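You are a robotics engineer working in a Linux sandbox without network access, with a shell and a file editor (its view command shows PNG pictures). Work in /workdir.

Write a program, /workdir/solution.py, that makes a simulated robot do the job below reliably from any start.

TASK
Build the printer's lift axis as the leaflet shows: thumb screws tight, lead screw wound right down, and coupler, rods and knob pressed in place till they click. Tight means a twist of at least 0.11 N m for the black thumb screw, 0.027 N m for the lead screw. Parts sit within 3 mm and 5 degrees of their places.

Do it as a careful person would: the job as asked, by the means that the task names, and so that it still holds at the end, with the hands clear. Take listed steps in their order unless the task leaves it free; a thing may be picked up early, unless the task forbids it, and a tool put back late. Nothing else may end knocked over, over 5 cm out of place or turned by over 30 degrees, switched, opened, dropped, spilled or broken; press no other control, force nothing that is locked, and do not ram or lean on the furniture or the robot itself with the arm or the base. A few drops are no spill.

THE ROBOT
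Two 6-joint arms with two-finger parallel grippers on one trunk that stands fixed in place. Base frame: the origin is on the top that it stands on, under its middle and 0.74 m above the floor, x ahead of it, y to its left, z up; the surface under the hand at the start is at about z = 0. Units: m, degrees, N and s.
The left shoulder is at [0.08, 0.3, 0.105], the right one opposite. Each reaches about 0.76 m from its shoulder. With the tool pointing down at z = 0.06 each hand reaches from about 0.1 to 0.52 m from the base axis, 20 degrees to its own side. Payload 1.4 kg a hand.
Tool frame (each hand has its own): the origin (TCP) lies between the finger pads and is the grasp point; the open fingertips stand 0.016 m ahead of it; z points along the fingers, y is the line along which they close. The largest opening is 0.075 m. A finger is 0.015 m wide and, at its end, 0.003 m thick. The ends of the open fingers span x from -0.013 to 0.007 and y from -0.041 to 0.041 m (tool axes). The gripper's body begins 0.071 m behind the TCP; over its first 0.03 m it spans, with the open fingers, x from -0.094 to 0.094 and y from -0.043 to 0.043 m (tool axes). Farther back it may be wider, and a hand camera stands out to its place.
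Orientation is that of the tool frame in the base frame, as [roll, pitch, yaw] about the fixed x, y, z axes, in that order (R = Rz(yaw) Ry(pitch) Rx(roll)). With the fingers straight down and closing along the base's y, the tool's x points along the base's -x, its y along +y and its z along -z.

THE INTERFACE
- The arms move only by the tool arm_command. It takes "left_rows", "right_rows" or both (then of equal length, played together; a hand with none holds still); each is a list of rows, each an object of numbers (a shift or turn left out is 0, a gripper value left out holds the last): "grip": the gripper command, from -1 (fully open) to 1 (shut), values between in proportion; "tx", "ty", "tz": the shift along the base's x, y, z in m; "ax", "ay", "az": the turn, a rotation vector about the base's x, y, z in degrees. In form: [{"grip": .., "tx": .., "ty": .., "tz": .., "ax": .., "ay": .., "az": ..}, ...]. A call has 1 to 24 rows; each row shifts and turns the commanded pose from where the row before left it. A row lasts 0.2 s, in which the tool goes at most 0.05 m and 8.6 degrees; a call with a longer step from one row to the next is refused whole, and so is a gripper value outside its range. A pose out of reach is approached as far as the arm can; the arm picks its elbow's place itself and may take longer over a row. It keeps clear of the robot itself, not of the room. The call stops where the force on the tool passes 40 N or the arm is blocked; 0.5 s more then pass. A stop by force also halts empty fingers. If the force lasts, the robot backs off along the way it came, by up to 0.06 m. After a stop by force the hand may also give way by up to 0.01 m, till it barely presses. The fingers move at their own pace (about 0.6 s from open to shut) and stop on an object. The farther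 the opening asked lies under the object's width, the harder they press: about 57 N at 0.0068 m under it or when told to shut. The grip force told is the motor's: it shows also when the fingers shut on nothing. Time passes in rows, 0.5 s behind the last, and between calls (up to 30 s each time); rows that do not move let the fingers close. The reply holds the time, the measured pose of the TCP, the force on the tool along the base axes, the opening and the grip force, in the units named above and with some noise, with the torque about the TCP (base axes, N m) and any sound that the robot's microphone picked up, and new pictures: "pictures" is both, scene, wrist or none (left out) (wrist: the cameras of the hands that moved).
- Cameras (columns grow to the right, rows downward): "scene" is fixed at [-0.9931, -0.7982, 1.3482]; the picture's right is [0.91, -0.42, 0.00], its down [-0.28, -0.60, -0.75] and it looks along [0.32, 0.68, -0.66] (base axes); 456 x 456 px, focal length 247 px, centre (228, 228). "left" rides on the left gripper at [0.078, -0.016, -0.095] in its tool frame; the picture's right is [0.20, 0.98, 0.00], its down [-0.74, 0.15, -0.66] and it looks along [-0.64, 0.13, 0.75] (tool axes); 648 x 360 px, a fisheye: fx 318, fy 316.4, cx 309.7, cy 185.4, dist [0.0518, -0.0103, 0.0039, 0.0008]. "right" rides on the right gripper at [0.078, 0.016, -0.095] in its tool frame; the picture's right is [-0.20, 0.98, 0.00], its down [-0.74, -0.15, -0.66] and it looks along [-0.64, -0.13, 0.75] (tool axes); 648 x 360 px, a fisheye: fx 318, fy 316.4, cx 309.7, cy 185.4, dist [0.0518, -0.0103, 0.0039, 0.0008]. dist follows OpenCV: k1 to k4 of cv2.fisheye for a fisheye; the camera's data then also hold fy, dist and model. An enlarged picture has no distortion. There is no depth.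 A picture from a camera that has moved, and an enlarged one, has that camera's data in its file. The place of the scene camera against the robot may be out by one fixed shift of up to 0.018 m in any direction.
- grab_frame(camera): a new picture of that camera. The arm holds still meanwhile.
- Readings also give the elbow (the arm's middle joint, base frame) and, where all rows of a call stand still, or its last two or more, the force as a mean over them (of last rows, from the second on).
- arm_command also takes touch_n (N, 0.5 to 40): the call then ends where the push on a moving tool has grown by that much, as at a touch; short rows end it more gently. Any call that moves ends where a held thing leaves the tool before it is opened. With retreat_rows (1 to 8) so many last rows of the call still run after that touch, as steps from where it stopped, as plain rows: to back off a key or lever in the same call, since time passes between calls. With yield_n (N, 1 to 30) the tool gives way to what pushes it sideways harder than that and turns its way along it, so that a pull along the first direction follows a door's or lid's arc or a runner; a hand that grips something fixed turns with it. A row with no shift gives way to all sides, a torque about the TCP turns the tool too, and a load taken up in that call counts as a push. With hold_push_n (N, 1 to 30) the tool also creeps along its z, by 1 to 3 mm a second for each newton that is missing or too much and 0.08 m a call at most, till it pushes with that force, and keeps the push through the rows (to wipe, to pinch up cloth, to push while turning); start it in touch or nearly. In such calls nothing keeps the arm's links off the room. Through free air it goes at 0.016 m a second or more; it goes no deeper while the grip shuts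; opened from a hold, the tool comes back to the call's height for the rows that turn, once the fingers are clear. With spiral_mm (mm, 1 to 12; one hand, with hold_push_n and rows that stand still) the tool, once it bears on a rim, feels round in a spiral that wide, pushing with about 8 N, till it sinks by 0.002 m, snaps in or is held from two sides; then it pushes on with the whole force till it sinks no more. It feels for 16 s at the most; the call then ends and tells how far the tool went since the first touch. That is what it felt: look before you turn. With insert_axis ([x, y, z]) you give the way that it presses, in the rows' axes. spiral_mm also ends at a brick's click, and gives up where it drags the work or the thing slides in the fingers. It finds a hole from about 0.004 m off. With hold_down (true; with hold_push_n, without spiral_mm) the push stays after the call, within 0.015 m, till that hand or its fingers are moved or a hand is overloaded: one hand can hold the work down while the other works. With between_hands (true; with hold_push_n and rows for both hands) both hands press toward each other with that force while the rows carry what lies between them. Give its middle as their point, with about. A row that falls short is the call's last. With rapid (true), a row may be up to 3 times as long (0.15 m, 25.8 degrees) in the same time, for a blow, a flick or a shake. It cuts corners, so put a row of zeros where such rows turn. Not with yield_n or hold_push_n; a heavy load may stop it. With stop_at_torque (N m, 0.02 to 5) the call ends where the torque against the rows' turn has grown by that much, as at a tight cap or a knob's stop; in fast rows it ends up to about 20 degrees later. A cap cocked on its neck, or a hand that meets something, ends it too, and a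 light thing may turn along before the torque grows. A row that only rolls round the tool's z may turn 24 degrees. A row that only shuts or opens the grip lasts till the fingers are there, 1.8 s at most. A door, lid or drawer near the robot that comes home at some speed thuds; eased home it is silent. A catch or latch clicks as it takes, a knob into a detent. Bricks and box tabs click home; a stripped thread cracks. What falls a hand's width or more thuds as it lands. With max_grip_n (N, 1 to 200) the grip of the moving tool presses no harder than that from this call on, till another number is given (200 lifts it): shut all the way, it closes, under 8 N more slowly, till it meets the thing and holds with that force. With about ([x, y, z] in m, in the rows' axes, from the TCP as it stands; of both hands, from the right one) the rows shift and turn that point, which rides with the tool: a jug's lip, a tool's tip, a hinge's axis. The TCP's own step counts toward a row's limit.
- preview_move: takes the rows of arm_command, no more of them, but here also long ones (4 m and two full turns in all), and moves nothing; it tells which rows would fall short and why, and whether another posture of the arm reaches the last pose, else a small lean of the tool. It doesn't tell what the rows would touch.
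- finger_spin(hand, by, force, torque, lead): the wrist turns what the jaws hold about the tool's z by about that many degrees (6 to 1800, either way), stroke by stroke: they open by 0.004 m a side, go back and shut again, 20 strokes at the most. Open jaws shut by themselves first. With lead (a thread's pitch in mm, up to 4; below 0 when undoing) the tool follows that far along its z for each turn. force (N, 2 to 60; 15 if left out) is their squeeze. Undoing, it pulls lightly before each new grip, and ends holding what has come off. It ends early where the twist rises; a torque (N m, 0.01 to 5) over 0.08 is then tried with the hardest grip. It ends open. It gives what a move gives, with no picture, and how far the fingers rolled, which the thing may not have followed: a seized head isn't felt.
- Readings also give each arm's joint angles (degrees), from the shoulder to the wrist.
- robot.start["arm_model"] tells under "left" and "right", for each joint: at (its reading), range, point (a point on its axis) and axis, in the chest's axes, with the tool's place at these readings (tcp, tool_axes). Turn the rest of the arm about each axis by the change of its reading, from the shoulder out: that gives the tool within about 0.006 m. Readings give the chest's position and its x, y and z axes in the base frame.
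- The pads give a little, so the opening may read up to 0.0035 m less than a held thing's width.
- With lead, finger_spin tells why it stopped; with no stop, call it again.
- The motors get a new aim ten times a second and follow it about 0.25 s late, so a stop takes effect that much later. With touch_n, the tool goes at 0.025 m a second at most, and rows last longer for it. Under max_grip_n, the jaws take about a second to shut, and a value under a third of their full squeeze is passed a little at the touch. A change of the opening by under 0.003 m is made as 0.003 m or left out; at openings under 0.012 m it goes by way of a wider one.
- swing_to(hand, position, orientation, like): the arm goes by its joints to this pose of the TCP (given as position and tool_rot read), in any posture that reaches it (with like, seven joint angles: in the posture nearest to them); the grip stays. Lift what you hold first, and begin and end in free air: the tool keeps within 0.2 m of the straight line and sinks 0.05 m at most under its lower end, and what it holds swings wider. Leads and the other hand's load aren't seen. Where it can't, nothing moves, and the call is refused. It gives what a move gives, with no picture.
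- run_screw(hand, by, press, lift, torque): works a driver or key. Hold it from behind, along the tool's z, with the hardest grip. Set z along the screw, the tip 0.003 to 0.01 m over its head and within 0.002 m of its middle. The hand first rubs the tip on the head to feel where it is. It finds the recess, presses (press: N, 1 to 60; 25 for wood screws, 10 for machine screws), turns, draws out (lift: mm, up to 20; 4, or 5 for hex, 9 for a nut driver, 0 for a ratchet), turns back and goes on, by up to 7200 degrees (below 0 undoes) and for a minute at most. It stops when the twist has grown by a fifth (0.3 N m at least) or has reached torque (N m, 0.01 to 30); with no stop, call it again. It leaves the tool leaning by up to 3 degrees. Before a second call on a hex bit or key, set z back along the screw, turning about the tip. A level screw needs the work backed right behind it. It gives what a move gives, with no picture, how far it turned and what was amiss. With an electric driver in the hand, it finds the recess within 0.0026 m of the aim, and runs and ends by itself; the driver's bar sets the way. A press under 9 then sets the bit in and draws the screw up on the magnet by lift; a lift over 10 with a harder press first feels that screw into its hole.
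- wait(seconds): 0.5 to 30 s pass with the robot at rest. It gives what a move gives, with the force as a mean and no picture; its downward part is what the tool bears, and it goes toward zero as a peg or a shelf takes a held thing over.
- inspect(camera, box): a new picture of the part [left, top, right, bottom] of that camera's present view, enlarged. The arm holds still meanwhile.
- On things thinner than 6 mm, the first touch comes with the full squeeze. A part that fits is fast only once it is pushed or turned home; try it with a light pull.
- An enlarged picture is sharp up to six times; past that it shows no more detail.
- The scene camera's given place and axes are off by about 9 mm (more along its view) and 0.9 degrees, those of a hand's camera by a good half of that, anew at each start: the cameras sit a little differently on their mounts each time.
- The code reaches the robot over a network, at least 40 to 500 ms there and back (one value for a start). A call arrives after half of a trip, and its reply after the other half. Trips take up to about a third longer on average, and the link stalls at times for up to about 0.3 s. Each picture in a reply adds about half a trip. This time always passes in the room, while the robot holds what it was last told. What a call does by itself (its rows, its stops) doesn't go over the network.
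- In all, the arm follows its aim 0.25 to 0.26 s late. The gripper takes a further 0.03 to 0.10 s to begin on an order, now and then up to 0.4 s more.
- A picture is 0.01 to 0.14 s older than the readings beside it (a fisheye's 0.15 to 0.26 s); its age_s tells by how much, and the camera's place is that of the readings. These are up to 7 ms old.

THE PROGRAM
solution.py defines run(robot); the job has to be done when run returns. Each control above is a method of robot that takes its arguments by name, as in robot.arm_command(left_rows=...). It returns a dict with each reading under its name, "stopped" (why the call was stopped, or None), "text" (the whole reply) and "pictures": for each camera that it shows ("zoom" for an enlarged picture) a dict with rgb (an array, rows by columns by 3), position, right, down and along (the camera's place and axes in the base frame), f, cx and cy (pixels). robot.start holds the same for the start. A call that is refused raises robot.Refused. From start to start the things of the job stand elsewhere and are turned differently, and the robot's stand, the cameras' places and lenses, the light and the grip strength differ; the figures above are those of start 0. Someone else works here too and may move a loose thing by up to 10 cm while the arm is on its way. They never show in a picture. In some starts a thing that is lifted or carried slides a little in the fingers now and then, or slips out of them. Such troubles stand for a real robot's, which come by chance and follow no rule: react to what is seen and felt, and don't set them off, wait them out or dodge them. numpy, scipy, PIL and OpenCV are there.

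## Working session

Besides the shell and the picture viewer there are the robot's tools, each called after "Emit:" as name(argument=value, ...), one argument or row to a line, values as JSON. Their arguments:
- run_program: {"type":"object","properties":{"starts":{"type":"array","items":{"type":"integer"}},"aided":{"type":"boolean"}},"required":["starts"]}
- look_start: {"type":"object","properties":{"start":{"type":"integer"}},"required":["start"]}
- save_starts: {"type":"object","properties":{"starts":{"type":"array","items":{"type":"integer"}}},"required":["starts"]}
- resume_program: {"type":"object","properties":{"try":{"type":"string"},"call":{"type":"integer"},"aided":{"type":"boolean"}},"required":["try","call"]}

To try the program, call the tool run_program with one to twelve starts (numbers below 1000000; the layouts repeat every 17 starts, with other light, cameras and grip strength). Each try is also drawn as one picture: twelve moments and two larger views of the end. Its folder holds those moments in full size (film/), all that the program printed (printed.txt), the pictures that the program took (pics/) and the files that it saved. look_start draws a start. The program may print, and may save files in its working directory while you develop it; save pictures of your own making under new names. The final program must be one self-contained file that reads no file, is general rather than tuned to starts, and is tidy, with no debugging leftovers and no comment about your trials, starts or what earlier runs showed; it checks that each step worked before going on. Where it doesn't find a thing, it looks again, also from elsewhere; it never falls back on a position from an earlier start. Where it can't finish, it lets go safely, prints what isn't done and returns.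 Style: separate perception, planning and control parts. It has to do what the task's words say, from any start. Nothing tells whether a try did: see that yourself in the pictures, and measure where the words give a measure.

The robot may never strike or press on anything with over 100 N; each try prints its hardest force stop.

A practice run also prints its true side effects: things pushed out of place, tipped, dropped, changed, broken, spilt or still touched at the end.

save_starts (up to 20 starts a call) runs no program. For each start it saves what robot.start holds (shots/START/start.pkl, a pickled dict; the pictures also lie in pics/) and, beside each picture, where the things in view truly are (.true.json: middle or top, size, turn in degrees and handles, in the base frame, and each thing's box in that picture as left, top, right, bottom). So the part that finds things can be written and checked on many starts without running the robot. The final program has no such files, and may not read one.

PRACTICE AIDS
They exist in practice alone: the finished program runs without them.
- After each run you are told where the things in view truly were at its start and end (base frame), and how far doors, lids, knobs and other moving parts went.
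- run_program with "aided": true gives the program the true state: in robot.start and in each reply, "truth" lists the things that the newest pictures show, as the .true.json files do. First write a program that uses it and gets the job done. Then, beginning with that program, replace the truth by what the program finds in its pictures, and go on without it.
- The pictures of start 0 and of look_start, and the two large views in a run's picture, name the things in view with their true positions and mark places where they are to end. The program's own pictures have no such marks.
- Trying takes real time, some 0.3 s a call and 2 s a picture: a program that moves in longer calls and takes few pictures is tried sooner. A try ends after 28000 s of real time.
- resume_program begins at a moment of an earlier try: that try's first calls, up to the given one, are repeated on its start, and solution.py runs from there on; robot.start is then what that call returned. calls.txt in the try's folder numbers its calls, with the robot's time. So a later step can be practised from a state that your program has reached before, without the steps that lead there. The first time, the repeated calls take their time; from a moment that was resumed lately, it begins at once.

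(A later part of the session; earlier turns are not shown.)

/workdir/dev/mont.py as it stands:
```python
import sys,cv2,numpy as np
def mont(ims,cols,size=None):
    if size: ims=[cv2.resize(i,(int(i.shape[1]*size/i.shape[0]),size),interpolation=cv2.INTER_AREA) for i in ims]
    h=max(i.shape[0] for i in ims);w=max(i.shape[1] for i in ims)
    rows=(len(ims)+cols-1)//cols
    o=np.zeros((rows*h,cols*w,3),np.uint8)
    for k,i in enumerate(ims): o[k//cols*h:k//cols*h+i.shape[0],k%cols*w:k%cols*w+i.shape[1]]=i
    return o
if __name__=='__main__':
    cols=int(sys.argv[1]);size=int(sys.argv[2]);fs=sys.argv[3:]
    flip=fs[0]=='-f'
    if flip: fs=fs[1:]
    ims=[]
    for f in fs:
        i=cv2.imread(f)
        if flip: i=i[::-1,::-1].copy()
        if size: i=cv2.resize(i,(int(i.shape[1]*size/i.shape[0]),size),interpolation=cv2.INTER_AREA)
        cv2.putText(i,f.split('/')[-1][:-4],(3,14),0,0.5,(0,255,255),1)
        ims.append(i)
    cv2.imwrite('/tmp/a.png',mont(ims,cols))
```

```bash
cd /workdir && cat dev/src/f_map* && cat dev/exp.py && cat dev/lib.py && cat dev/ed.py
```

```text
def shades(view):
    """For each pixel of a wide picture, how much it looks like the table's wood and like each material."""
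    tones = view.tones(view.smooth)
    red, blue, light = np.moveaxis(tones, -1, 0)
    woody = step(0.085 - np.abs(red), 0.02) * step(0.1 - np.abs(blue), 0.025) * step(0.13 - blue + red, 0.025)
    light = light - np.percentile(light[woody >= min(0.5, woody.max())], 65)
    found = {colour: likeness(colour, tones) for colour in ('teal', 'blue', 'gold')}
    warm, redder = likeness('red', tones), step(blue + 0.2, 0.08)
    plain = np.clip(1 - warm - sum(found.values()), 0, 1)
    dark, neutral = step(-0.75 - light, 0.15), step(blue - red - 0.12, 0.03)
    return {**found, 'red': warm * redder, 'orange': warm * (1 - redder), 'wood': woody * step(light + 0.95, 0.12),
            'dark': plain * dark, 'white': plain * neutral * step(light + 0.45, 0.1), 'grey': plain * np.maximum(neutral, dark)}


class TableMap:
    """What several wide pictures agree on, over a grid on the table."""

    CELL = 0.0025

    def __init__(self, belief, shots, known):
        low, high = (-0.04, -0.62), (0.68, 0.62)
        self.low, self.views, self.levels = np.array(low), [], {}
        self.grid = np.stack(np.meshgrid(*(np.arange(a, b, self.CELL) for a, b in zip(low, high)), indexing='ij'), -1)
        for shot in shots:
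            to_camera = inverse(belief.camera_then(shot.hand, *shot.readings[shot.hand][:2])[0])
            maps = shades(shot.view)
            seen = self.open_pixels(belief, shot, to_camera, known)
            self.views.append((shot.view, to_camera, np.stack([255 * seen * m for m in (1, *maps.values())], -1).astype(np.uint8)))
        self.colours = list(maps)

    @staticmethod
    def open_pixels(belief, shot, to_camera, known):
        """The pixels of a shot that neither the robot nor a known part covers."""
        view, seen = shot.view, np.ones(shot.view.rgb.shape[:2], np.uint8)

        def cover(points):
            if (points[:, 2] > 0.01).all():
                ways = (points[:, None] + np.linspace(0, 1, 4)[:, None, None, None] * (points - points[:, None])).reshape(-1, 3)
                cv2.fillConvexPoly(seen, cv2.convexHull(np.rint(view.project(ways)).astype(np.int32)), 0)

        for hand in HANDS:
            frames = to_camera @ belief.camera_then(hand, *shot.readings[hand][:2])[1]
            for side, first in itertools.product((-1, 1), range(len(FINGER_SECTIONS) - 1)):
                cover(apply(frames[6], finger_corners(shot.readings[hand][2], side, FINGER_SECTIONS[first:first + 2])))
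            centres, radii = arm_balls(frames, hand_balls(hand))
            first = len(hand_balls(hand)) * (hand == shot.hand)
            for centre, radius in zip(centres[first:], radii[first:]):
                cover(centre + 1.25 * radius * BALL_POINTS)
        for name in known:
            for solid in shape_of(name):
                rim = solid.outline[::max(1, len(solid.outline) // 9)]
                cover(apply(to_camera @ belief.pose(name), [(*p, z) for p in rim for z in (solid.z0, solid.z1)]))
        return cv2.erode(seen, np.ones((5, 5), np.uint8)).astype(np.float32)

    def votes(self, points):
        """For points in the room: in how many pictures each is seen, and in how many it has each colour."""
        total = 0.0
        for view, to_camera, layers in self.views:
            local = apply(to_camera, points)
            pixels = np.rint(view.project(local)).astype(int)
            usable = view.holds(pixels, 1) & (local[..., 2] > 0.04)
            weight = usable * np.clip((0.75 - np.linalg.norm(local, axis=-1)) / 0.25, 0, 1)
            pixels *= usable[..., None]
            total = total + (weight / 255)[..., None].astype(np.float32) * layers[pixels[..., 1], pixels[..., 0]]
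        return total[..., 0], dict(zip(self.colours, np.moveaxis(total[..., 1:], -1, 0)))

    def level(self, height):
        height = round(height / 0.004) * 0.004
        if height not in self.levels:
            self.levels[height] = self.votes(np.dstack([self.grid, np.full(self.grid.shape[:2], height)]))
        return self.levels[height]

    def candidates(self, name, rests, least_merit):
        """Merits and poses of the places where a part may rest in one of some ways, best first."""
        main, best = main_solid(name), np.zeros(self.grid.shape[:2], np.float32)
        broad = [solid for solid in shape_of(name) if np.ptp(solid.outline[:, 0]) > 0.8 * np.ptp(main.outline[:, 0])]
        poses, choice = [], np.zeros(best.shape, int)
        for rest in rests:
            low, high = np.sort(apply(rest, np.outer([broad[0].z0, broad[-1].z1], Z))[:, 2])
            top = apply(rest, corners_of([main]))[:, 2].max() if symmetry_of(name) else 0.0 if is_lying(rest) else high
            height = max(top - 0.005, high - 0.005, (low + high) / 2)
            seen, votes = self.level(height)
            own = sum(votes[colour] for colour in LOOKS.get(kind_of(name), [main.colour])) / (seen + 0.3)
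            bare = np.minimum(1, (votes['wood'] + 0.2) / (0.4 * seen + 0.2))
            for yaw in yaws_of(name, rest, 7.5 if main.z1 - main.z0 > 0.1 or symmetry_of(name) else 22.5):
                inside, ring = self.stencil(name, turn(Z, yaw) @ rest, height)
                merit = cv2.filter2D(own, -1, inside - 0.7 * ring) + 0.6 * (cv2.filter2D(bare, -1, ring) - 1)
                choice[merit > best], best = len(poses), np.maximum(best, merit)
                poses.append(turn(Z, yaw) @ rest)
        peaks = np.argwhere((best > least_merit) & (best == cv2.dilate(best, np.ones((11, 11)))))
        found = [(float(best[i, j]), shift(*self.grid[i, j]) @ poses[choice[i, j]]) for i, j in peaks]
        return sorted(found, key=lambda candidate: -candidate[0])

    def stencil(self, name, pose, height):
        """Weights for the cells within a part's main body, and for a ring round the part."""
        cells = int((reach_of(name) + 0.01) / self.CELL)
        span = self.CELL * np.arange(-cells, cells + 1)
        points = np.array(list(itertools.product(span, span, [height])))
        blocks = blocks_of(name, pose)
        inside = np.min([block.distance(points) for block in blocks], 0) < -0.001
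        gap = np.min([block.distance(np.c_[points[:, :2], np.full(len(points), block.pose[2, 3])]) for block in blocks], 0)
        return [(mask / mask.sum()).reshape(len(span), -1).astype(np.float32) for mask in (inside, (gap > 0.003) & (gap < 0.009))]

    def ends(self):
        """Where the table ends to the right and to the left."""
        seen, votes = self.level(0.004)
        wood = (votes['wood'] > 0.3 * seen)[np.abs(self.grid[:, 0, 0] - 0.22) < 0.12]
        return self.grid[0, wood.mean(0) > 0.3, 1][[0, -1]]

    def heights(self):
        """How high things may stand on each cell: till a picture shows wood through the room above it; and how high they are hollow."""
        seen, votes = self.level(0.004)
        wood, (first, last) = votes['wood'] > 0.3 * seen, self.ends()
        within = (first + 0.025 < self.grid[..., 1]) & (self.grid[..., 1] < last - 0.025)
        standing = ((seen > 0.9) | (self.grid[..., 0] > 0.56)) & ~wood & within
        standing = cv2.morphologyEx(standing.astype(np.uint8), cv2.MORPH_OPEN, np.ones((3, 3))) > 0
        heights = 0.012 * standing
        for height in np.arange(0.012, 0.28, 0.01):
            count, colours = self.votes(np.c_[self.grid[standing], np.full(standing.sum(), height)])
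            blind = (count < 0.5) & (self.grid[standing][:, 0] < 0.35)
            standing[standing] = (colours['wood'] < np.maximum(0.7, 0.2 * count)) & ~blind
            heights[standing] = height + 0.01
        limits, hollows = self.leaflet_slopes(heights > 0)
        return np.minimum(cv2.morphologyEx(heights, cv2.MORPH_CLOSE, np.ones((5, 5))), limits), hollows

    def leaflet_slopes(self, covered):
        """The greatest height on each cell that the leaflets have, which lean back from their front edges,
        and the height up to which they are hollow at their open sides."""
        seen, votes = self.level(0.004)
        limits, hollows = np.full(covered.shape, np.inf), np.zeros(covered.shape)
        paper = cv2.morphologyEx(covered.astype(np.uint8), cv2.MORPH_OPEN, np.ones((31, 31)))
        count, labels = cv2.connectedComponents(paper)
        for label in range(1, count):
            sheet = labels == label
            if votes['white'][sheet].sum() > 0.4 * seen[sheet].sum():
                sheet = covered & (cv2.dilate(sheet.astype(np.uint8), np.ones((9, 41))) > 0)
                fronts = np.where(sheet, self.grid[..., 0], 9.0).min(0)
                behind = self.grid[..., 0] - cv2.erode(fronts, np.ones((21, 1)))[:, 0]
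                limits[sheet] = np.maximum(0.02, 0.03 + 2.4 * behind)[sheet]
                sides = sheet & (cv2.erode(cv2.dilate(sheet.astype(np.uint8), np.ones((1, 11))), np.ones((1, 81))) == 0)
                hollows[sides] = 1.96 * behind[sides] - 0.03
        return limits, hollows


LOOKS = {'motor': ['grey'], 'stand': ['grey'], 'rod': ['grey'], 'lead screw': ['grey'], 'carriage': ['orange', 'red', 'gold'],
         'strap': ['orange', 'red']}
BALL_POINTS = unit([p for p in itertools.product((-1, 0, 1), repeat=3) if sum(map(abs, p)) in (1, 3)])
"""dev helpers for aided experiments"""
from lib import *
class X_: pass
def setup(robot):
    TRACE.open();x=Job(robot);TRACE.link=x.link;TRACE.truth=robot.start.get('truth',[]);TRACE.seen.append(TRACE.truth);TRACE.note=note
    return x
def layout_truth(s):
    import glob;u=[]
    for f in sorted(glob.glob('/workdir/shots/%d/pics/*.true.json'%(s%17))):
        d=json.load(open(f));d=d if isinstance(d,list) else d.get('things',d)
        u+=[t for t in d if not any(t['name']==v['name'] and norm(np.subtract(t['centre'],v['centre']))<0.005 for v in u)]
    return u
def all_truth():
    u=[]
    for d in TRACE.seen[::-1]:
        for k in set(t['name'] for t in d):
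            have=[v for v in u if v['name']==k];most=2 if k in('black thumb screw','guide rod','stop sleeve','brass bushing','leaflet') else 1
            for t in d:
                if t['name']==k and sum(v['name']==k for v in u)<most and not any(norm(np.subtract(t['centre'],v['centre']))<0.02 for v in have): u.append(t)
    return u
def true_pose(t):
    k=TRUE[t['name']];T=on_table(*t['centre'][:2],t['yaw']+90*(k=='strap'),t['centre'][2])@turn(Y,t['tilt'])
    return T@shift(*-middle_of(k))
def from_truth(x,truth):
    b=x.belief;x.planner.clutter=[]
    for t in truth:
        if t['name'] in TRUE:
            k=TRUE[t['name']];n=k
            if k in('screw','rod','sleeve','bushing'): n=k+(' 2' if k+' 1' in b.local else ' 1')
            if k=='foot' and k in b.local: continue
            T=true_pose(t)
            if t['tilt']==0 and k not in('rod','lead screw','screw'): T[2,3]=0
            b.put(n,'base',T,resting_doubts(n,T)[0]*6)
        elif t['name']=='leaflet': x.planner.clutter.append(Block(on_table(*t['centre'][:2],t['yaw'],t['centre'][2]),np.array(t['size'])/2))
        else: x.planner.clutter.append(Block(on_table(*t['centre'][:2],t['yaw'],t['centre'][2]),np.array(t['size'])/2))
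    if not any(t['name']=='leaflet' for t in truth): x.planner.clutter.append(Block(shift(0.6,0.3,0.13),(0.1,0.45,0.135)))
    L=b.pose('lead screw');b.put('stand','base',on_table(L[0,3],L[1,3],90),spread([2,2,0.2],[0.1,0.1,0.5]))
def lift(x):
    for h in HANDS:
        a=x.arms[h];p=a.pose()[:3,3]
        a.glide(shift(p[0],p[1],0.14)@turn(Y,-3)@frame(a.pose()[:3,:3]),rest=0);a.glide(shift(p[0]-0.01,p[1],0.23)@turn(Y,-20)@frame(a.pose()[:3,:3]),pace=1,rest=0)
        a.glide(shift(min(p[0],0.26),p[1],0.23)@frame(a.pose()[:3,:3]),pace=1,rest=0)
def calibrate(x,h,n=7):
    b=x.belief;x.eyes.measure_fingers(h)
    F=b.pose('foot')[:3,3]+[0,0,0.02];sp=x.planner.space(h)
    P=viewing_poses(b.local[camera_of(h)],F,[0.2,0.26,0.32],[40,50,60,70,80],np.arange(0,360,10),[14],[-25,0,25]);q,g=sp.postures(P,6)
    ok=(g>=0.0299)&(P[:,2,3]>0.115)&(P[:,0,3]<0.33);q=q[ok];P=P[ok];w=np.array([1,1,1,1,1,0.6])
    first=np.argmax(P[:,2,3]-0.001*np.linalg.norm(q-x.arms[h].joints(),axis=1));ch=[first]
    while len(ch)<n: ch.append(np.argmax(cdist(q*w,q[ch]*w).min(1)))
    order=[ch.pop(0)]
    while ch: order.append(ch.pop(int(np.argmin(cdist(q[[order[-1]]],q[ch])[0]))))
    for k,i in enumerate(order):
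        x.hands.travel(h,q[i],0.028)
        if k==0:
            v=x.eyes.wide(h);T=b.relative(camera_of(h),'foot')[0]
            m=(likeness('teal',v.tones(cv2.blur(v.smooth,(3,3))))>0.5).astype(np.uint8);_,lab,stt,cen=cv2.connectedComponentsWithStats(m)
            c0=v.project(apply(T,[0,0,0.02]));j=1+np.argmax(stt[1:,4]/(100+np.linalg.norm(cen[1:]-c0,axis=1)))
            G=frame(Rotation.from_rotvec(np.cross(v.rays(c0),v.rays(cen[j]))).as_matrix())@T
            b.constrain(camera_of(h),'foot',G,np.linalg.inv(spread(6,10)))
        x.eyes.measure(h,'foot')
    report(x,h)
def report(x,h):
    b=x.belief;TRACE.say(h,'errors',b.errors[h].round(2).tolist(),'mount',b.local[camera_of(h)][:3,3].round(4),'sd',np.sqrt(np.diag(b.relative('base',h)[2])).round(4))
def truth_of(x,name):
    p=apply(x.belief.pose(name),middle_of(name));c=[t for t in TRACE.truth if TRUE.get(t['name'])==kind_of(name)]
    if not c: return None
    t=min(c,key=lambda t:norm(t['centre']-p));return (t['centre'],t['yaw'],t['tilt'],'est',p.round(4).tolist(),round(yaw_of(x.belief.pose(name)),1),round(lean_of(x.belief.pose(name)),1))
def snap(x,h,name,tag):
    b=x.belief;T=b.relative(camera_of(h),name)[0];c=corners_of(shape_of(name));v=x.eyes.close(h,apply(T,c+0.012*np.sign(c-middle_of(name))))
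    if v is not None: cv2.imwrite(tag+'.jpg',v.rgb[::-1,::-1,::-1])

def save(x,name):
    r=x.link.robot;x.link.robot=None;pickle.dump((x,TRACE.calls),open(name+'.ck','wb'));x.link.robot=r;TRACE.say('CHECKPOINT',name,TRACE.calls)
def restore(robot,run,name):
    TRACE.open();x,TRACE.calls=pickle.load(open(rundir(run)+'/'+name+'.ck','rb'));x.link.robot=robot;TRACE.note=note;TRACE.link=x.link;TRACE.truth=robot.start.get('truth',[])
    return patch(x)
def guarded(f):
    import traceback
    def run(robot):
        try: f(robot)
        except Exception: TRACE.say('CRASH',traceback.format_exc());print(traceback.format_exc()[-300:])
    return run
def steps(x,names):
    for n in names:
        for k in range(3):
            try:
                if n not in x.belief.local: raise Missing(n)
                h=x.belief.parent[n] if x.belief.parent[n] in HANDS else x.job.fetch(n);break
            except Missing as e: TRACE.say('MISSING',e);x.job.finder.search(n)
            except Setback as e: TRACE.say('SETBACK',e)
        else: raise Setback('gave up')
        save(x,'held '+n)
        x.job.put(h,n,SEATS[n]);TRACE.say('truth',n,truth_of(x,n),truth_of(x,'foot'))
        save(x,n)
def note(j):
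    """true misfits of the parts on the foot (newest truth)"""
    tr=all_truth();F=[t for t in tr if t['name']=='axis foot'];out=[]
    if not F or 'foot' not in j.belief.local: return ''
    F=F[0];T=on_table(*F['centre'][:2],F['yaw'])
    if abs(wrap(yaw_of(j.belief.pose('foot'))-F['yaw']))>90: T=T@turn(Z,180)
    for n in [n for n in SEATS if j.belief.parent.get(n)=='foot'][-2:]:
        p=apply(T@SEATS[n].pose,middle_of(n));c=[t for t in tr if TRUE.get(t['name'])==kind_of(n)]
        if c: t=min(c,key=lambda t:norm(t['centre']-p));out.append('%s %s/%d'%(n,((t['centre']-p)*1e3).round().astype(int).tolist(),t['tilt']))
    if len(j.steps)>1 and j.steps[0][0].startswith('turn the foot'): compare(j)
    return 'foot %s %d | '%(F['centre'][:2],F['yaw'])+' | '.join(out)
def compare(x):
    b=x.belief;tr=all_truth();out=[]
    for n in b.parts():
        p=apply(b.pose(n),middle_of(n));c=[t for t in tr if TRUE.get(t['name'])==kind_of(n)]
        if c: t=min(c,key=lambda t:norm(t['centre']-p));out.append('%s %s %d/%d'%(n,((p-t['centre'])*1e3).round().astype(int).tolist(),lean_of(b.pose(n)),t['tilt']))
    TRACE.say('COMPARE',' | '.join(out),'ABSENT',[n for n in SEATS if n not in b.local])
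def ck(run,n=None):
    f=rundir(run)+'/%s.ck'%n if n else sorted(__import__('glob').glob(rundir(run)+'/*.ck'))[-1]
    x,_=pickle.load(open(f,'rb'));return patch(x)
def patch(x):
    if not hasattr(x.belief,'unlucky'): x.belief.unlucky={h:[] for h in HANDS}
    if not hasattr(x.belief,'shyness'): x.belief.shyness=0.0
    if not hasattr(x.finder,'disturbed'): x.finder.disturbed=set()
    return x
import glob as _g, os as _o, pickle, time, json, sys, resource, traceback
for _f in sorted(_g.glob('/workdir/dev/src/*.py')):
    exec(compile(open(_f).read(), _f, 'exec'))
np.set_printoptions(precision=4, suppress=True, linewidth=200)
from mont import mont
def load(n): return pickle.load(open(_g.glob('/workdir/runs/%s*/log.pkl'%n)[0],'rb'))
def cam_pose(p): return frame(Rotation.from_matrix(np.array([p['right'],p['down'],p['along']]).T).as_matrix(),p['position'])
def tool_pose(s,h): return frame(Rotation.from_euler('xyz',s[h+'_tool_rot'],degrees=True).as_matrix(),s[h+'_position'])
def tint0(rgb):
    t=tones_of(cv2.blur(rgb,(5,5)))[::4,::4].reshape(-1,3)
    m=(t[:,0]>0.05)&(t[:,0]<0.45)&(t[:,1]<-0.25)&(t[:,1]>-0.8)&(t[:,2]>3.8)
    return np.median(t[m,:2],0) if m.sum()>50 else np.array([0.22,-0.45])
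def draw(img,view,outline,T,col=(0,255,0),k=1):
    for p in view.project(apply(T,outline.points)):
        if np.abs(p).max()<5000: cv2.circle(img,(int(round(((p[0]+.5)*k-.5)*8)),int(round(((p[1]+.5)*k-.5)*8))),8,col,-1,cv2.LINE_AA,3)
    return img
def show(ims,cols,size=None,flip=True,name='/tmp/a.png'):
    cv2.imwrite(name,mont([np.ascontiguousarray(i[::-1,::-1,::-1] if flip else i[...,::-1]) for i in ims],cols,size))
class Tracer:
    """dev only: text log + pickled fits"""
    def __init__(s): s.f=None; s.n=0; s.link=None; s.calls=0; s.keep=True; s.quiet=(); s.seen=[]; s.note=lambda j:''
    def open(s): s.f=open('log.txt','w'); _o.makedirs('fits',exist_ok=True)
    def say(s,*a):
        if s.f: print('[%d %.0f]'%(s.calls,s.link.clock() if s.link else 0),*a,file=s.f,flush=True)
    def __call__(s,what,**k):
        if not s.f or what in s.quiet: return
        if what=='call':
            s.calls+=1;r=k['reply']
            s.last=r
            if 'truth' in r:
                s.truth=r['truth']
                if s.truth: s.seen.append(s.truth)
            extra=[l for l in r.get('text','').splitlines() if not l.startswith(('clock','left_','right_','chest','left joints','right joints','stops so far','stopped in')) and k['control'] not in('inspect','grab_frame')]
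            if extra or r.get('stopped'): s.say('  reply',k['control'],{a:b for a,b in k['arguments'].items() if 'rows' not in a},r.get('stopped'),extra)
        elif what=='settle':
            s.settles=getattr(s,'settles',[])+[k]
        elif what=='settled':
            if len(s.settles)>=5 and norm(s.settles[-1]['miss'])>1.0: s.say('SETTLE',[u['miss'].tolist() for u in s.settles],'dq',s.settles[-1]['dq'],'q',k['q'].round(),'F',k['F'])
            s.settles=[]
        elif what=='step':
            j=k['job'];s.link=j.link;s.say('STEP',k['title'],'cpu %.0f rss %d'%(time.process_time(),resource.getrusage(0).ru_maxrss/1e3),s.note(j))
            r=j.link.robot;j.link.robot=None;pickle.dump((j,s.calls),open('%04d.ck'%s.calls,'wb'));j.link.robot=r
        elif what=='mishap':
            e=k['error'];s.say('MISHAP',type(e).__name__,e,[f.name for f in traceback.extract_tb(e.__traceback__)][1:] if isinstance(e,Setback) else traceback.format_exc())
        elif what=='survey': pickle.dump(dict(shots=k['shots'],b=s.link.belief.__dict__,truth=s.seen),open('log.pkl','wb'))
        elif what=='fit':
            f=k['fit'];d=to_twist(inverse(k['guess'])@f.pose)*[1e3,1e3,1e3,57.3,57.3,57.3]
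            s.say('fit#%d'%s.n,k['hand'],k['name'],'sup %.2f n %d surprise %.1f'%(f.support,f.samples,k['surprise']),'' if k['good'] else 'BAD',d.round(1))
            if s.keep:
                v=k['view'];px=lambda T:v.project(apply(T,k['outline_at'](T).points))
                cv2.imwrite('fits/%d.jpg'%s.n,v.rgb[...,::-1],[cv2.IMWRITE_JPEG_QUALITY,97])
                pickle.dump(dict(name=k['name'],hand=k['hand'],guess=k['guess'],prior=k['prior'],pose=f.pose,info=f.information,sup=f.support,px=px(f.pose),px0=px(k['guess']),lens=(v.focal,v.centre,v.dist,v.table_tint),
                    around=[(n,inverse(s.link.belief.pose(camera_of(k['hand'])))@s.link.belief.pose(n)) for n in list(s.link.belief.local)+list(HANDS)],open={h:s.link.opening(h) for h in HANDS},cam=s.link.belief.pose(camera_of(k['hand'])),q=s.link.belief.reading[k['hand']],play=s.link.belief.play[k['hand']]),open('fits/%d.pkl'%s.n,'wb'))
            s.n+=1
        else: s.say(what,*['%s=%s'%(a,np.round(b,4) if isinstance(b,(np.ndarray,float)) else b) for a,b in k.items()])
TRACE=Tracer()
def rundir(n): return sorted(_g.glob('/workdir/runs/%s*'%n))[0]
def getfit(run,i):
    d=rundir(run);f=pickle.load(open(f'{d}/fits/{i}.pkl','rb'));rgb=cv2.imread(f'{d}/fits/{i}.jpg')[...,::-1];fo,c,dist,tint=f['lens']
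    f['view']=View(dict(rgb=rgb,f=fo[0],fy=fo[1],cx=c[0]+.5,cy=c[1]+.5,dist=dist,model='fisheye' if dist is not None else ''),tint);return f
def fit_around(f):
    others=[(shape_of(n),T) for n,T in f['around'] if n!=f['name'] and kind_of(n) in SHAPES and norm(T[:3,3]-f['pose'][:3,3])<0.2]
    return others,[(finger_bodies(f['open'][n]),T) for n,T in f['around'] if n in HANDS]
TRUE={'axis foot':'foot','lift motor':'motor','motor strap':'strap','black thumb screw':'screw','shaft coupler':'coupler','guide rod':'rod','stop sleeve':'sleeve','lift carriage':'carriage','brass bushing':'bushing','lead screw':'lead screw','top block':'top block','jog knob':'knob'}
def path(f): return '/workdir/dev/'+(f if '/' in f or not f[1]=='_' else 'src/'+f)+('' if f.endswith('.py') else '.py')
def sub(f,*pairs):
    p=path(f);s=open(p).read()
    for a,b in zip(pairs[::2],pairs[1::2]):
        assert s.count(a)==1,(s.count(a),a)
        s=s.replace(a,b)
    open(p,'w').write(s)
def cut(f,a,b,new):
    p=path(f);s=open(p).read()
    assert s.count(a)==1,(s.count(a),a)
    i=s.index(a);j=s.index(b,i+1) if b else len(s);open(p,'w').write(s[:i]+new+s[j:])
```

```bash
cd /workdir && cat dev/src/g_plan* dev/src/c_robot*
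```

```text
# ======================================================================================
# Planning
# ======================================================================================

class Block:
    """A box or an upright cylinder (in its own frame) that the arms keep clear of."""

    def __init__(self, pose, half, is_round=False):
        self.pose, self.half, self.is_round = pose, np.array(half, float), is_round
        self.extent = np.abs(pose[:3, :3]) @ self.half

    def distance(self, points):
        over = np.abs((points - self.pose[:3, 3]) @ self.pose[:3, :3])
        if self.is_round:
            over = np.c_[np.hypot(over[:, 0], over[:, 1]) - self.half[0], over[:, 2] - self.half[2]]
        else:
            over -= self.half
        return np.sqrt((np.maximum(over, 0) ** 2).sum(1)) + np.minimum(over.max(1), 0)


class Clutter:
    """All that stands on the table beside the known parts, from its height on each cell of a map."""

    def __init__(self, table):
        self.cell, self.ground = 2 * table.CELL, table.grid[1::2, 1::2] - table.CELL / 2
        self.heights, self.hollows = (cv2.dilate(layer, np.ones((2, 2)))[1::2, 1::2] for layer in table.heights())
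        self.low, self.levels = np.r_[self.ground[0, 0], 0.0], np.arange(0, 0.33, self.cell)
        self.extent = (np.r_[self.heights.shape, len(self.levels)] - 1) * self.cell / 2
        self.pose = shift(*self.low + self.extent)
        self.erase(TRUNK, 0.03)

    def erase(self, blocks, margin):
        """Takes the cells under and round known things out of the clutter."""
        ground = np.c_[self.ground.reshape(-1, 2), np.zeros(self.heights.size)]
        self.heights[np.min([block.distance(ground) for block in blocks], 0).reshape(self.heights.shape) < margin] = 0
        free = (self.heights[..., None] <= self.levels) | (self.levels > 0) & (self.levels < self.hollows[..., None])
        self.field = distance_transform_edt(free) * self.cell - self.cell / 2

    def carve(self, point, radius):
        """Takes a ball out of the clutter."""
        cells = np.moveaxis(np.indices(self.field.shape), 0, -1) * self.cell + self.low
        self.field = np.maximum(self.field, radius - np.linalg.norm(cells - point, axis=-1))

    def distance(self, points):
        return map_coordinates(self.field, ((points - self.low) / self.cell).T, order=1, mode='nearest')


def blocks_of(name, pose):
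    found = []
    for solid in shape_of(name):
        low, high = bounds([solid])
        found.append(Block(pose @ shift(*(low + high) / 2), (high - low) / 2, solid.circle is not None))
    return found


TRUNK = [Block(shift(0, 0, 0.25), (0.042, 0.042, 0.25), True),
         Block(np.eye(4), (0.062, 0.062, 0.015), True),
         *(Block(shift(*shoulder(hand)), (0.044, 0.044, 0.064), True) for hand in HANDS),
         *(Block(shift(*shoulder(hand)), (0.038, 0.102, 0.012)) for hand in HANDS)]
WIDE_BERTH = 0.03
FOOTING = Block(np.eye(4), (0.040, 0.113, 0.081))
BRACKET = Block(shift(0.0134, 0, 0.0326), (0.0284, 0.014, 0.0185))


def guard_gap(hand, q, balls):
    """How far balls on the tool stay outside the room that the robot's own guard keeps free, at these readings."""
    frames = chain(hand, q)
    centres = arm_balls(frames, balls)[0][:, :len(balls)]
    at_shoulder = (centres - shoulder(hand)).reshape(-1, 3)
    slope = np.abs(at_shoulder) @ [0, 0.539, 0.842] - 0.101
    on_bracket = ((centres - frames[:, 0, None, :3, 3]) @ frames[:, 0, :3, :3]).reshape(-1, 3)
    gap = np.min([np.maximum(FOOTING.distance(at_shoulder), slope), BRACKET.distance(on_bracket) - 0.026,
                  np.linalg.norm(centres[..., :2], axis=-1).ravel() - 0.05], 0)
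    return (gap.reshape(len(q), -1) - balls[:, 3]).min(1)


def gaps(centres, radii, blocks):
    """How far each ball is from the table and the blocks, up to a wide berth."""
    points, radius = centres.reshape(-1, 3), np.broadcast_to(radii, centres.shape[:-1]).ravel()
    gap = np.minimum(points[:, 2] - radius, WIDE_BERTH)
    if len(points):
        reach = radius + WIDE_BERTH
        low, high = (points - reach[:, None]).T.copy(), (points + reach[:, None]).T.copy()
        least, most = low.min(1), high.max(1)
        for block in blocks:
            a, b = block.pose[:3, 3] - block.extent, block.pose[:3, 3] + block.extent
            if (b > least).all() and (a < most).all():
                near = np.flatnonzero((low[2] < b[2]) & (low[0] < b[0]) & (high[0] > a[0])
                                      & (low[1] < b[1]) & (high[1] > a[1]))
                gap[near] = np.minimum(gap[near], block.distance(points[near]) - radius[near])
    return gap.reshape(centres.shape[:-1])


def body_balls(belief, hand, q, opening):
    """Balls of an arm at one or more postures, as the other arm must avoid them."""
    fingers = finger_balls(opening)
    centres, radii = arm_balls(belief.links(hand, q), np.vstack([fingers[-26:], fingers[:20:3], hand_balls(hand)]))
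    return centres.reshape(-1, 3), np.broadcast_to(radii, centres.shape[:-1]).ravel()


class Space:
    """The room as one arm meets it, with its fingers at some opening and perhaps a part in them."""

    def __init__(self, belief, hand, blocks, opening, cargo=None, other=None):
        self.belief, self.hand, self.blocks, self.other = belief, hand, blocks + TRUNK, other
        self.fingers = finger_balls(opening)
        self.on_tool = np.vstack([self.fingers, hand_balls(hand)] + ([] if cargo is None else [cargo]))
        self.bare = len(self.fingers) + len(hand_balls(hand))

    def slack(self, q):
        """Degrees left to the nearest joint limit; negative beyond it."""
        reading = q - self.belief.errors[self.hand][0]
        return np.nan_to_num(np.minimum(reading - LOWEST, HIGHEST - reading).min(-1), nan=-90.0)

    def clearance(self, q):
        """The least gap between the arm and anything else, for each posture. The body needs more."""
        q = np.atleast_2d(q)
        centres, radii = arm_balls(self.belief.links(self.hand, q), self.on_tool)
        count = len(self.on_tool)
        moving = np.r_[:count, count + BELOW_ELBOW:len(radii)]
        gap = gaps(centres[:, moving], radii[moving], self.blocks).min(1)
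        gap = np.minimum(gap, wrist_reach(q) - 0.055)
        coarse = np.r_[:6, 8:len(self.fingers) - 4:3, len(self.fingers) - 4:count]
        own = count + np.arange(BELOW_ELBOW)
        apart = np.linalg.norm(centres[:, coarse, None] - centres[:, None, own], axis=-1)
        gap = np.minimum(gap, (apart - radii[coarse, None] - radii[own]).min((1, 2)) - 0.006)
        close = np.flatnonzero(np.minimum(*(np.linalg.norm(centres[:, 0, :2] - axis, axis=1) for axis in (0, shoulder(self.hand)[:2]))) < 0.26)
        if len(close):
            guarded = guard_gap(self.hand, q[close] - self.belief.errors[self.hand][0], self.on_tool[coarse[coarse < self.bare]])
            gap[close] = np.minimum(gap[close], guarded - self.belief.shyness)
        if self.other is not None:
            mine = np.r_[coarse, count + BELOW_ELBOW - 2:len(radii)]
            apart = cdist(centres[:, mine].reshape(-1, 3), self.other[0]) - self.other[1]
            gap = np.minimum(gap, (apart.min(1).reshape(len(q), -1) - radii[mine]).min(1) - 0.02)
        return gap

    def ill_luck(self, q):
        """A cost for postures like those at which something has just gone wrong."""
        away = np.linalg.norm((q[:, None] - np.reshape(self.belief.unlucky[self.hand], (-1, 6))) * JOINT_SWEEP, axis=-1)
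        return 0.8 * np.exp(-(away / 0.07) ** 2).sum(1)

    def postures(self, poses, least_slack=2.0):
        """Joint angles and clearance for tool poses; the clearance is -1 out of reach."""
        q = self.belief.solve(self.hand, poses)
        gap = np.full(q.shape[:-1], -1.0)
        reachable = self.slack(q) >= least_slack
        if reachable.any():
            chosen = q[reachable]
            gap[reachable] = np.concatenate([self.clearance(chosen[i:i + 400]) for i in range(0, len(chosen), 400)])
        return q, gap

    def route(self, start, goal, berth=0.018):
        """Postures that lead from start to goal in straight legs of the joints, or None.

        The way keeps a berth from all things, but near its ends only as much as these have."""
        rng, nodes = np.random.default_rng(0), np.array([start, goal])
        at_ends, blocked, free = self.clearance(nodes) - 0.002, set(), set()

        def clear(q):
            away = cdist(q * JOINT_SWEEP, np.array([start, goal]) * JOINT_SWEEP)
            needed = (at_ends + np.maximum(0, 0.2 * away - 0.008)).min(1)
            return self.clearance(q) >= np.minimum(berth, needed)

        for count in (0, 30, 90, 200):
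            stones = self.stepping_stones(start, goal, count, rng)
            nodes = np.vstack([nodes, stones[clear(stones)]]) if len(stones) else nodes
            lengths = cdist(nodes * JOINT_SWEEP, nodes * JOINT_SWEEP) + 0.03
            for a, b in blocked:
                lengths[a, b] = lengths[b, a] = 0
            for _ in range(200):
                before, way = dijkstra(lengths, indices=1, return_predecessors=True)[1], [0]
                if before[0] < 0:
                    break
                while way[-1] != 1:
                    way.append(before[way[-1]])
                for a, b in zip(way, way[1:]):
                    if (a, b) not in free and not clear(np.linspace(nodes[a], nodes[b], int(lengths[a, b] / 0.012))).all():
                        blocked.add((a, b))
                        lengths[a, b] = lengths[b, a] = 0
                        break
                    free.add((a, b))
                else:
                    return nodes[way[1:]]
        return None

    def stepping_stones(self, start, goal, count, rng):
        """Postures between two others and above them, some a little way from either, and some with the arm folded."""
        if not count:
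            return np.zeros((0, 6))
        share = np.clip(rng.uniform(-0.4, 1.4, (count, 1)), 0, 1)
        lifted = rng.uniform([-25, -50, -40, -45, -20, -25], [25, 5, 25, 20, 20, 25], (count, 6))
        q = start + share * (goal - start) + lifted * rng.uniform(0.2, 1.2, (count, 1))
        swings = rng.uniform(min(start[0], goal[0]) - 30, max(start[0], goal[0]) + 30, count // 3)
        q[:len(swings), 0] = swings
        folded = [np.r_[a[0], b[1:]] for a in (start, goal) for b in (start, goal, PARKED, RAISED) if a is not b]
        near = []
        for T in self.belief.frames(self.hand, np.array([start, goal]))[:, 6]:
            near += [moved(T, rise * Z) for rise in (0.03, 0.06, 0.1) if count < 50]
            for back, aside, tilt in rng.uniform([0, -0.08, -25], [0.08, 0.03, 25], (count // 6, 3)):
                near.append(T @ shift(aside, 0, -back) @ turn(Y, tilt))
        q = np.vstack([q, folded, self.belief.solve(self.hand, np.array(near))])
        return q[self.slack(q) > 2]


PARKED, RAISED = np.array([42.0, -26, 100, 78, 0, 0]), np.array([0.0, -20, 75, 60, 0, 0])
JOINT_SWEEP = np.radians([0.35, 0.4, 0.38, 0.27, 0.2, 0.14])


def viewing_poses(mount, target, distances, elevations, rolls, asides):
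    """Tool poses whose camera sees the target from these places, past the fingertips and so many degrees aside."""
    grids = np.meshgrid(distances, elevations, np.arange(0, 360, 12), rolls, (8, 17), asides)
    d, elevation, azimuth, roll, past, aside = (grid.ravel() for grid in grids)
    sight = Rotation.from_euler('ZYX', np.c_[azimuth, elevation, roll], degrees=True)
    axis = sight * Rotation.from_euler('YZ', np.c_[-past, aside], degrees=True)
    camera = np.tile(np.eye(4), (len(d), 1, 1))
    camera[:, :3, :3] = axis.as_matrix() @ np.c_[Y, Z, X]
    camera[:, :3, 3] = target - d[:, None] * sight.apply(X)
    return camera @ inverse(mount)


# ======================================================================================
# Model of the robot
# ======================================================================================

HANDS = ('left', 'right')
SIDE = {'left': 1, 'right': -1}
OTHER = {'left': 'right', 'right': 'left'}
LINKS = np.array([[0.06, 0, 0.064], [0.02, 0, 0.041], [0, 0, 0.264], [-0.06, 0, 0.245],
                  [0, 0, 0.074], [0, 0, 0.035], [0.044, 0, 0.1314]])
JOINT_AXES = (2, 1, 1, 1, 0, 2)
LOWEST = np.array([-148.0, -88, 25, -88, -88, -118])
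HIGHEST = np.array([173.0, 118, 175, 88, 88, 118])
DOWN = frame(np.diag([-1.0, 1.0, -1.0]))
FULL_OPENING = 0.0748
PINCH = np.array([-1.0, 0.0, 9.0]) * MM
STIFFNESS = np.radians([80.0, 80, 80, 10, 10, 10])


def camera_of(hand):
    return hand + ' camera'


def shoulder(hand):
    return np.array([LINKS[0, 0], 0.3 * SIDE[hand], 0.0])


def joints_of(hand, reported):
    """The six joint angles of the model from the seven of a reading."""
    q = np.array(reported, float)[[0, 1, 3, 4, 5, 6]] - [0, 0, 0, 0, 90, 0]
    return q * [-SIDE[hand], 1, 1, 1, -SIDE[hand], -SIDE[hand]]


def chain(hand, q):
    """Frames of the six joints and of the tool; q may hold many postures."""
    q = np.radians(q)
    frames = np.zeros(q.shape[:-1] + (7, 4, 4))
    frames[..., range(4), range(4)] = 1
    frames[..., :3, 3] = LINKS
    frames[..., 0, 1, 3] = shoulder(hand)[1]
    for j, axis in enumerate(JOINT_AXES):
        a, b = (axis + 1) % 3, (axis + 2) % 3
        frames[..., j, a, a] = frames[..., j, b, b] = np.cos(q[..., j])
        frames[..., j, b, a] = np.sin(q[..., j])
        frames[..., j, a, b] = -frames[..., j, b, a]
    for j in range(1, 7):
        frames[..., j, :, :] = frames[..., j - 1, :, :] @ frames[..., j, :, :]
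    return frames


def tool_at(hand, q):
    return chain(hand, q)[..., 6, :, :]


def joint_twists(frames):
    """How each joint (columns) moves the tool, as twists in the base frame."""
    axes = np.array([frames[j, :3, axis] for j, axis in enumerate(JOINT_AXES)])
    return np.c_[np.cross(frames[:6, :3, 3], axes), axes].T


def solve_joints(hand, T):
    """Joint angles for tool poses; NaN where the arm is too short."""
    R = T[..., :3, :3]
    wrist = T[..., :3, 3] - R @ (LINKS[5] + LINKS[6]) - shoulder(hand)
    base = np.arctan2(wrist[..., 1], wrist[..., 0])
    cos, sin = np.cos(base)[..., None], np.sin(base)[..., None]
    ahead, aside = cos * R[..., 0, :] + sin * R[..., 1, :], cos * R[..., 1, :] - sin * R[..., 0, :]
    pitch = np.arctan2(ahead[..., 2], R[..., 2, 2]) % (2 * np.pi)
    u = np.hypot(wrist[..., 0], wrist[..., 1]) - LINKS[1, 0] - LINKS[4, 2] * np.sin(pitch)
    v = wrist[..., 2] - LINKS[0, 2] - LINKS[1, 2] - LINKS[4, 2] * np.cos(pitch)
    upper, fore = LINKS[2, 2], norm(LINKS[3])
    bend = (u * u + v * v - upper ** 2 - fore ** 2) / (2 * upper * fore)
    bend = np.arccos(np.where(np.abs(bend) < 1, bend, np.nan))
    lift = np.arctan2(u, v) - np.arctan2(fore * np.sin(bend), upper + fore * np.cos(bend))
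    elbow = bend + np.arctan2(-LINKS[3, 0], LINKS[3, 2])
    return np.degrees(np.stack([base, lift, elbow, pitch - lift - elbow,
                                -np.arcsin(np.clip(aside[..., 2], -1, 1)),
                                np.arctan2(aside[..., 0], aside[..., 1])], -1))


def wrist_reach(q):
    """How far the wrist is ahead of the shoulder's upright axis; near that axis the arm can't be steered."""
    upper, fore, hand = np.radians(np.cumsum(q[..., 1:4], -1)).T
    return (LINKS[1, 0] + LINKS[2, 2] * np.sin(upper) + LINKS[3, 2] * np.sin(fore) + LINKS[3, 0] * np.cos(fore)
            + LINKS[4, 2] * np.sin(hand))


def weight_torques(frames, weights):
    """What weights (last joint that carries it, place, N) put on each joint, in N m."""
    torques = np.zeros(frames.shape[:-3] + (6,))
    for j, axis in enumerate(JOINT_AXES):
        lever = sum(np.asarray(weight)[..., None] * (place - frames[..., j, :3, 3])
                    for joint, place, weight in weights if joint >= j)
        direction = frames[..., j, :3, axis]
        torques[..., j] = direction[..., 1] * lever[..., 0] - direction[..., 0] * lever[..., 1]
    return torques


def load_torques(frames, load):
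    return weight_torques(frames, [(5, frames[..., 6, :3, :] @ np.r_[PINCH, 1], load)])


def gravity_torques(frames, load):
    at = frames[..., :3, 3]
    links = [(j, (at[..., j, :] + at[..., j + 1, :]) / 2, weight) for j, weight in ((1, 12.8), (2, 9.8), (3, 4.6))]
    return weight_torques(frames, links + [(4, at[..., 5, :], 3.6), (5, frames[..., 6, :3, :] @ [-0.04, 0, -0.09, 1], 6.9)]
                          ) + load_torques(frames, load)


def yielding(hand, q, load):
    """How far the soft joints give way to a downward force between the fingers, in degrees."""
    return load_torques(chain(hand, q), load) / STIFFNESS


def strongest_push(hand, q):
    """The downward push, in N, beyond which the motors' aim lies so far ahead that the arm counts as blocked."""
    give = tool_at(hand, q + yielding(hand, q, 1.0)) - tool_at(hand, q)
    return 0.085 / np.linalg.norm(give[..., :3, 3], axis=-1)


# A finger's cross-sections in mm: z, far edge in x, and outer face from the pad's plane.
FINGER_SECTIONS = np.array([[16.6, -7.0, 2.9], [-9.3, -31.0, 7.5], [-47.7, -70.0, 23.6], [-58.0, -92.0, 23.6]])
FINGER_FACE = 5.0


def finger_corners(opening, side, sections):
    return MM * np.array([[x, side * (y + opening / 2 / MM), z] for z, far, outer in sections
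                          for x in (far, FINGER_FACE) for y in (0.0, outer)])


def finger_bodies(opening):
    return [Hull(finger_corners(opening, side, FINGER_SECTIONS[i:i + 2]), 'finger')
            for side in (-1, 1) for i in range(len(FINGER_SECTIONS) - 1)]


def finger_balls(opening):
    """Balls (x, y, z, radius) that fill the fingers, in the tool frame."""
    balls = []
    for z, count in ((14.6, 3), (9, 3), (2, 4), (-6, 4), (-15, 4), (-26, 4), (-39, 4), (-54, 5)):
        far, outer = (np.interp(-z, -FINGER_SECTIONS[:, 0], FINGER_SECTIONS[:, k]) for k in (1, 2))
        radius = max(2.0, outer / 2)
        for x in np.linspace(far + 0.8 * radius, FINGER_FACE - 0.8 * radius, count):
            balls += [(x, side * (opening / 2 / MM + outer / 2), z, radius) for side in (-1, 1)]
    heels = [(-86, side * (opening / 2 / MM + y), -58, 9) for side in (-1, 1) for y in (6, 18)]
    return np.array(balls + heels) * MM


def hand_balls(hand):
    """Balls that fill the gripper's body and its camera, in the tool frame."""
    aside = -16 * SIDE[hand]
    rails = [(x, y, -79, 14) for x in (-82, -58, -32, -6) for y in (-34, 34)]
    racks = [(x, y, -71, 14) for x in (-82, -63, -44, -25, -6) for y in (-18, 0, 18)]
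    body = [(-44, 0, z, 36) for z in (-112, -145, -180)]
    camera = [(x, aside * (x + 44) / 129, 0.1 * x - 114, 10) for x in (2, 20, 38, 56)] + [(85, aside, -103, 22)]
    return np.array(racks + rails + body + camera) * MM


# Balls that fill the arm: the joint whose frame they ride in, and (x, y, z, radius) in mm.
ARM_BALLS = [(0, [(0, 0, -30, 42), (20, -15, 41, 40), (20, 15, 41, 40)]),
             (1, [(0, 0, z, 38) for z in (50, 100, 150, 205)] + [(0, 0, 264, 42)]),
             (2, [(-60, 0, z, 40) for z in (30, 100, 170, 245)]),
             (3, [(-55, 0, 30, 36), (-62, 0, 74, 40)])]
BELOW_ELBOW = 7


def arm_balls(frames, on_tool):
    """Balls of the whole arm at these frames, for one posture or many; on_tool come first."""
    groups = [(6, on_tool)] + [(joint, np.array(balls) * MM) for joint, balls in ARM_BALLS]
    centres = [balls[:, :3] @ np.swapaxes(frames[..., joint, :3, :3], -1, -2) + frames[..., joint, None, :3, 3]
               for joint, balls in groups]
    return np.concatenate(centres, -2), np.concatenate([balls[:, 3] for _, balls in groups])
```

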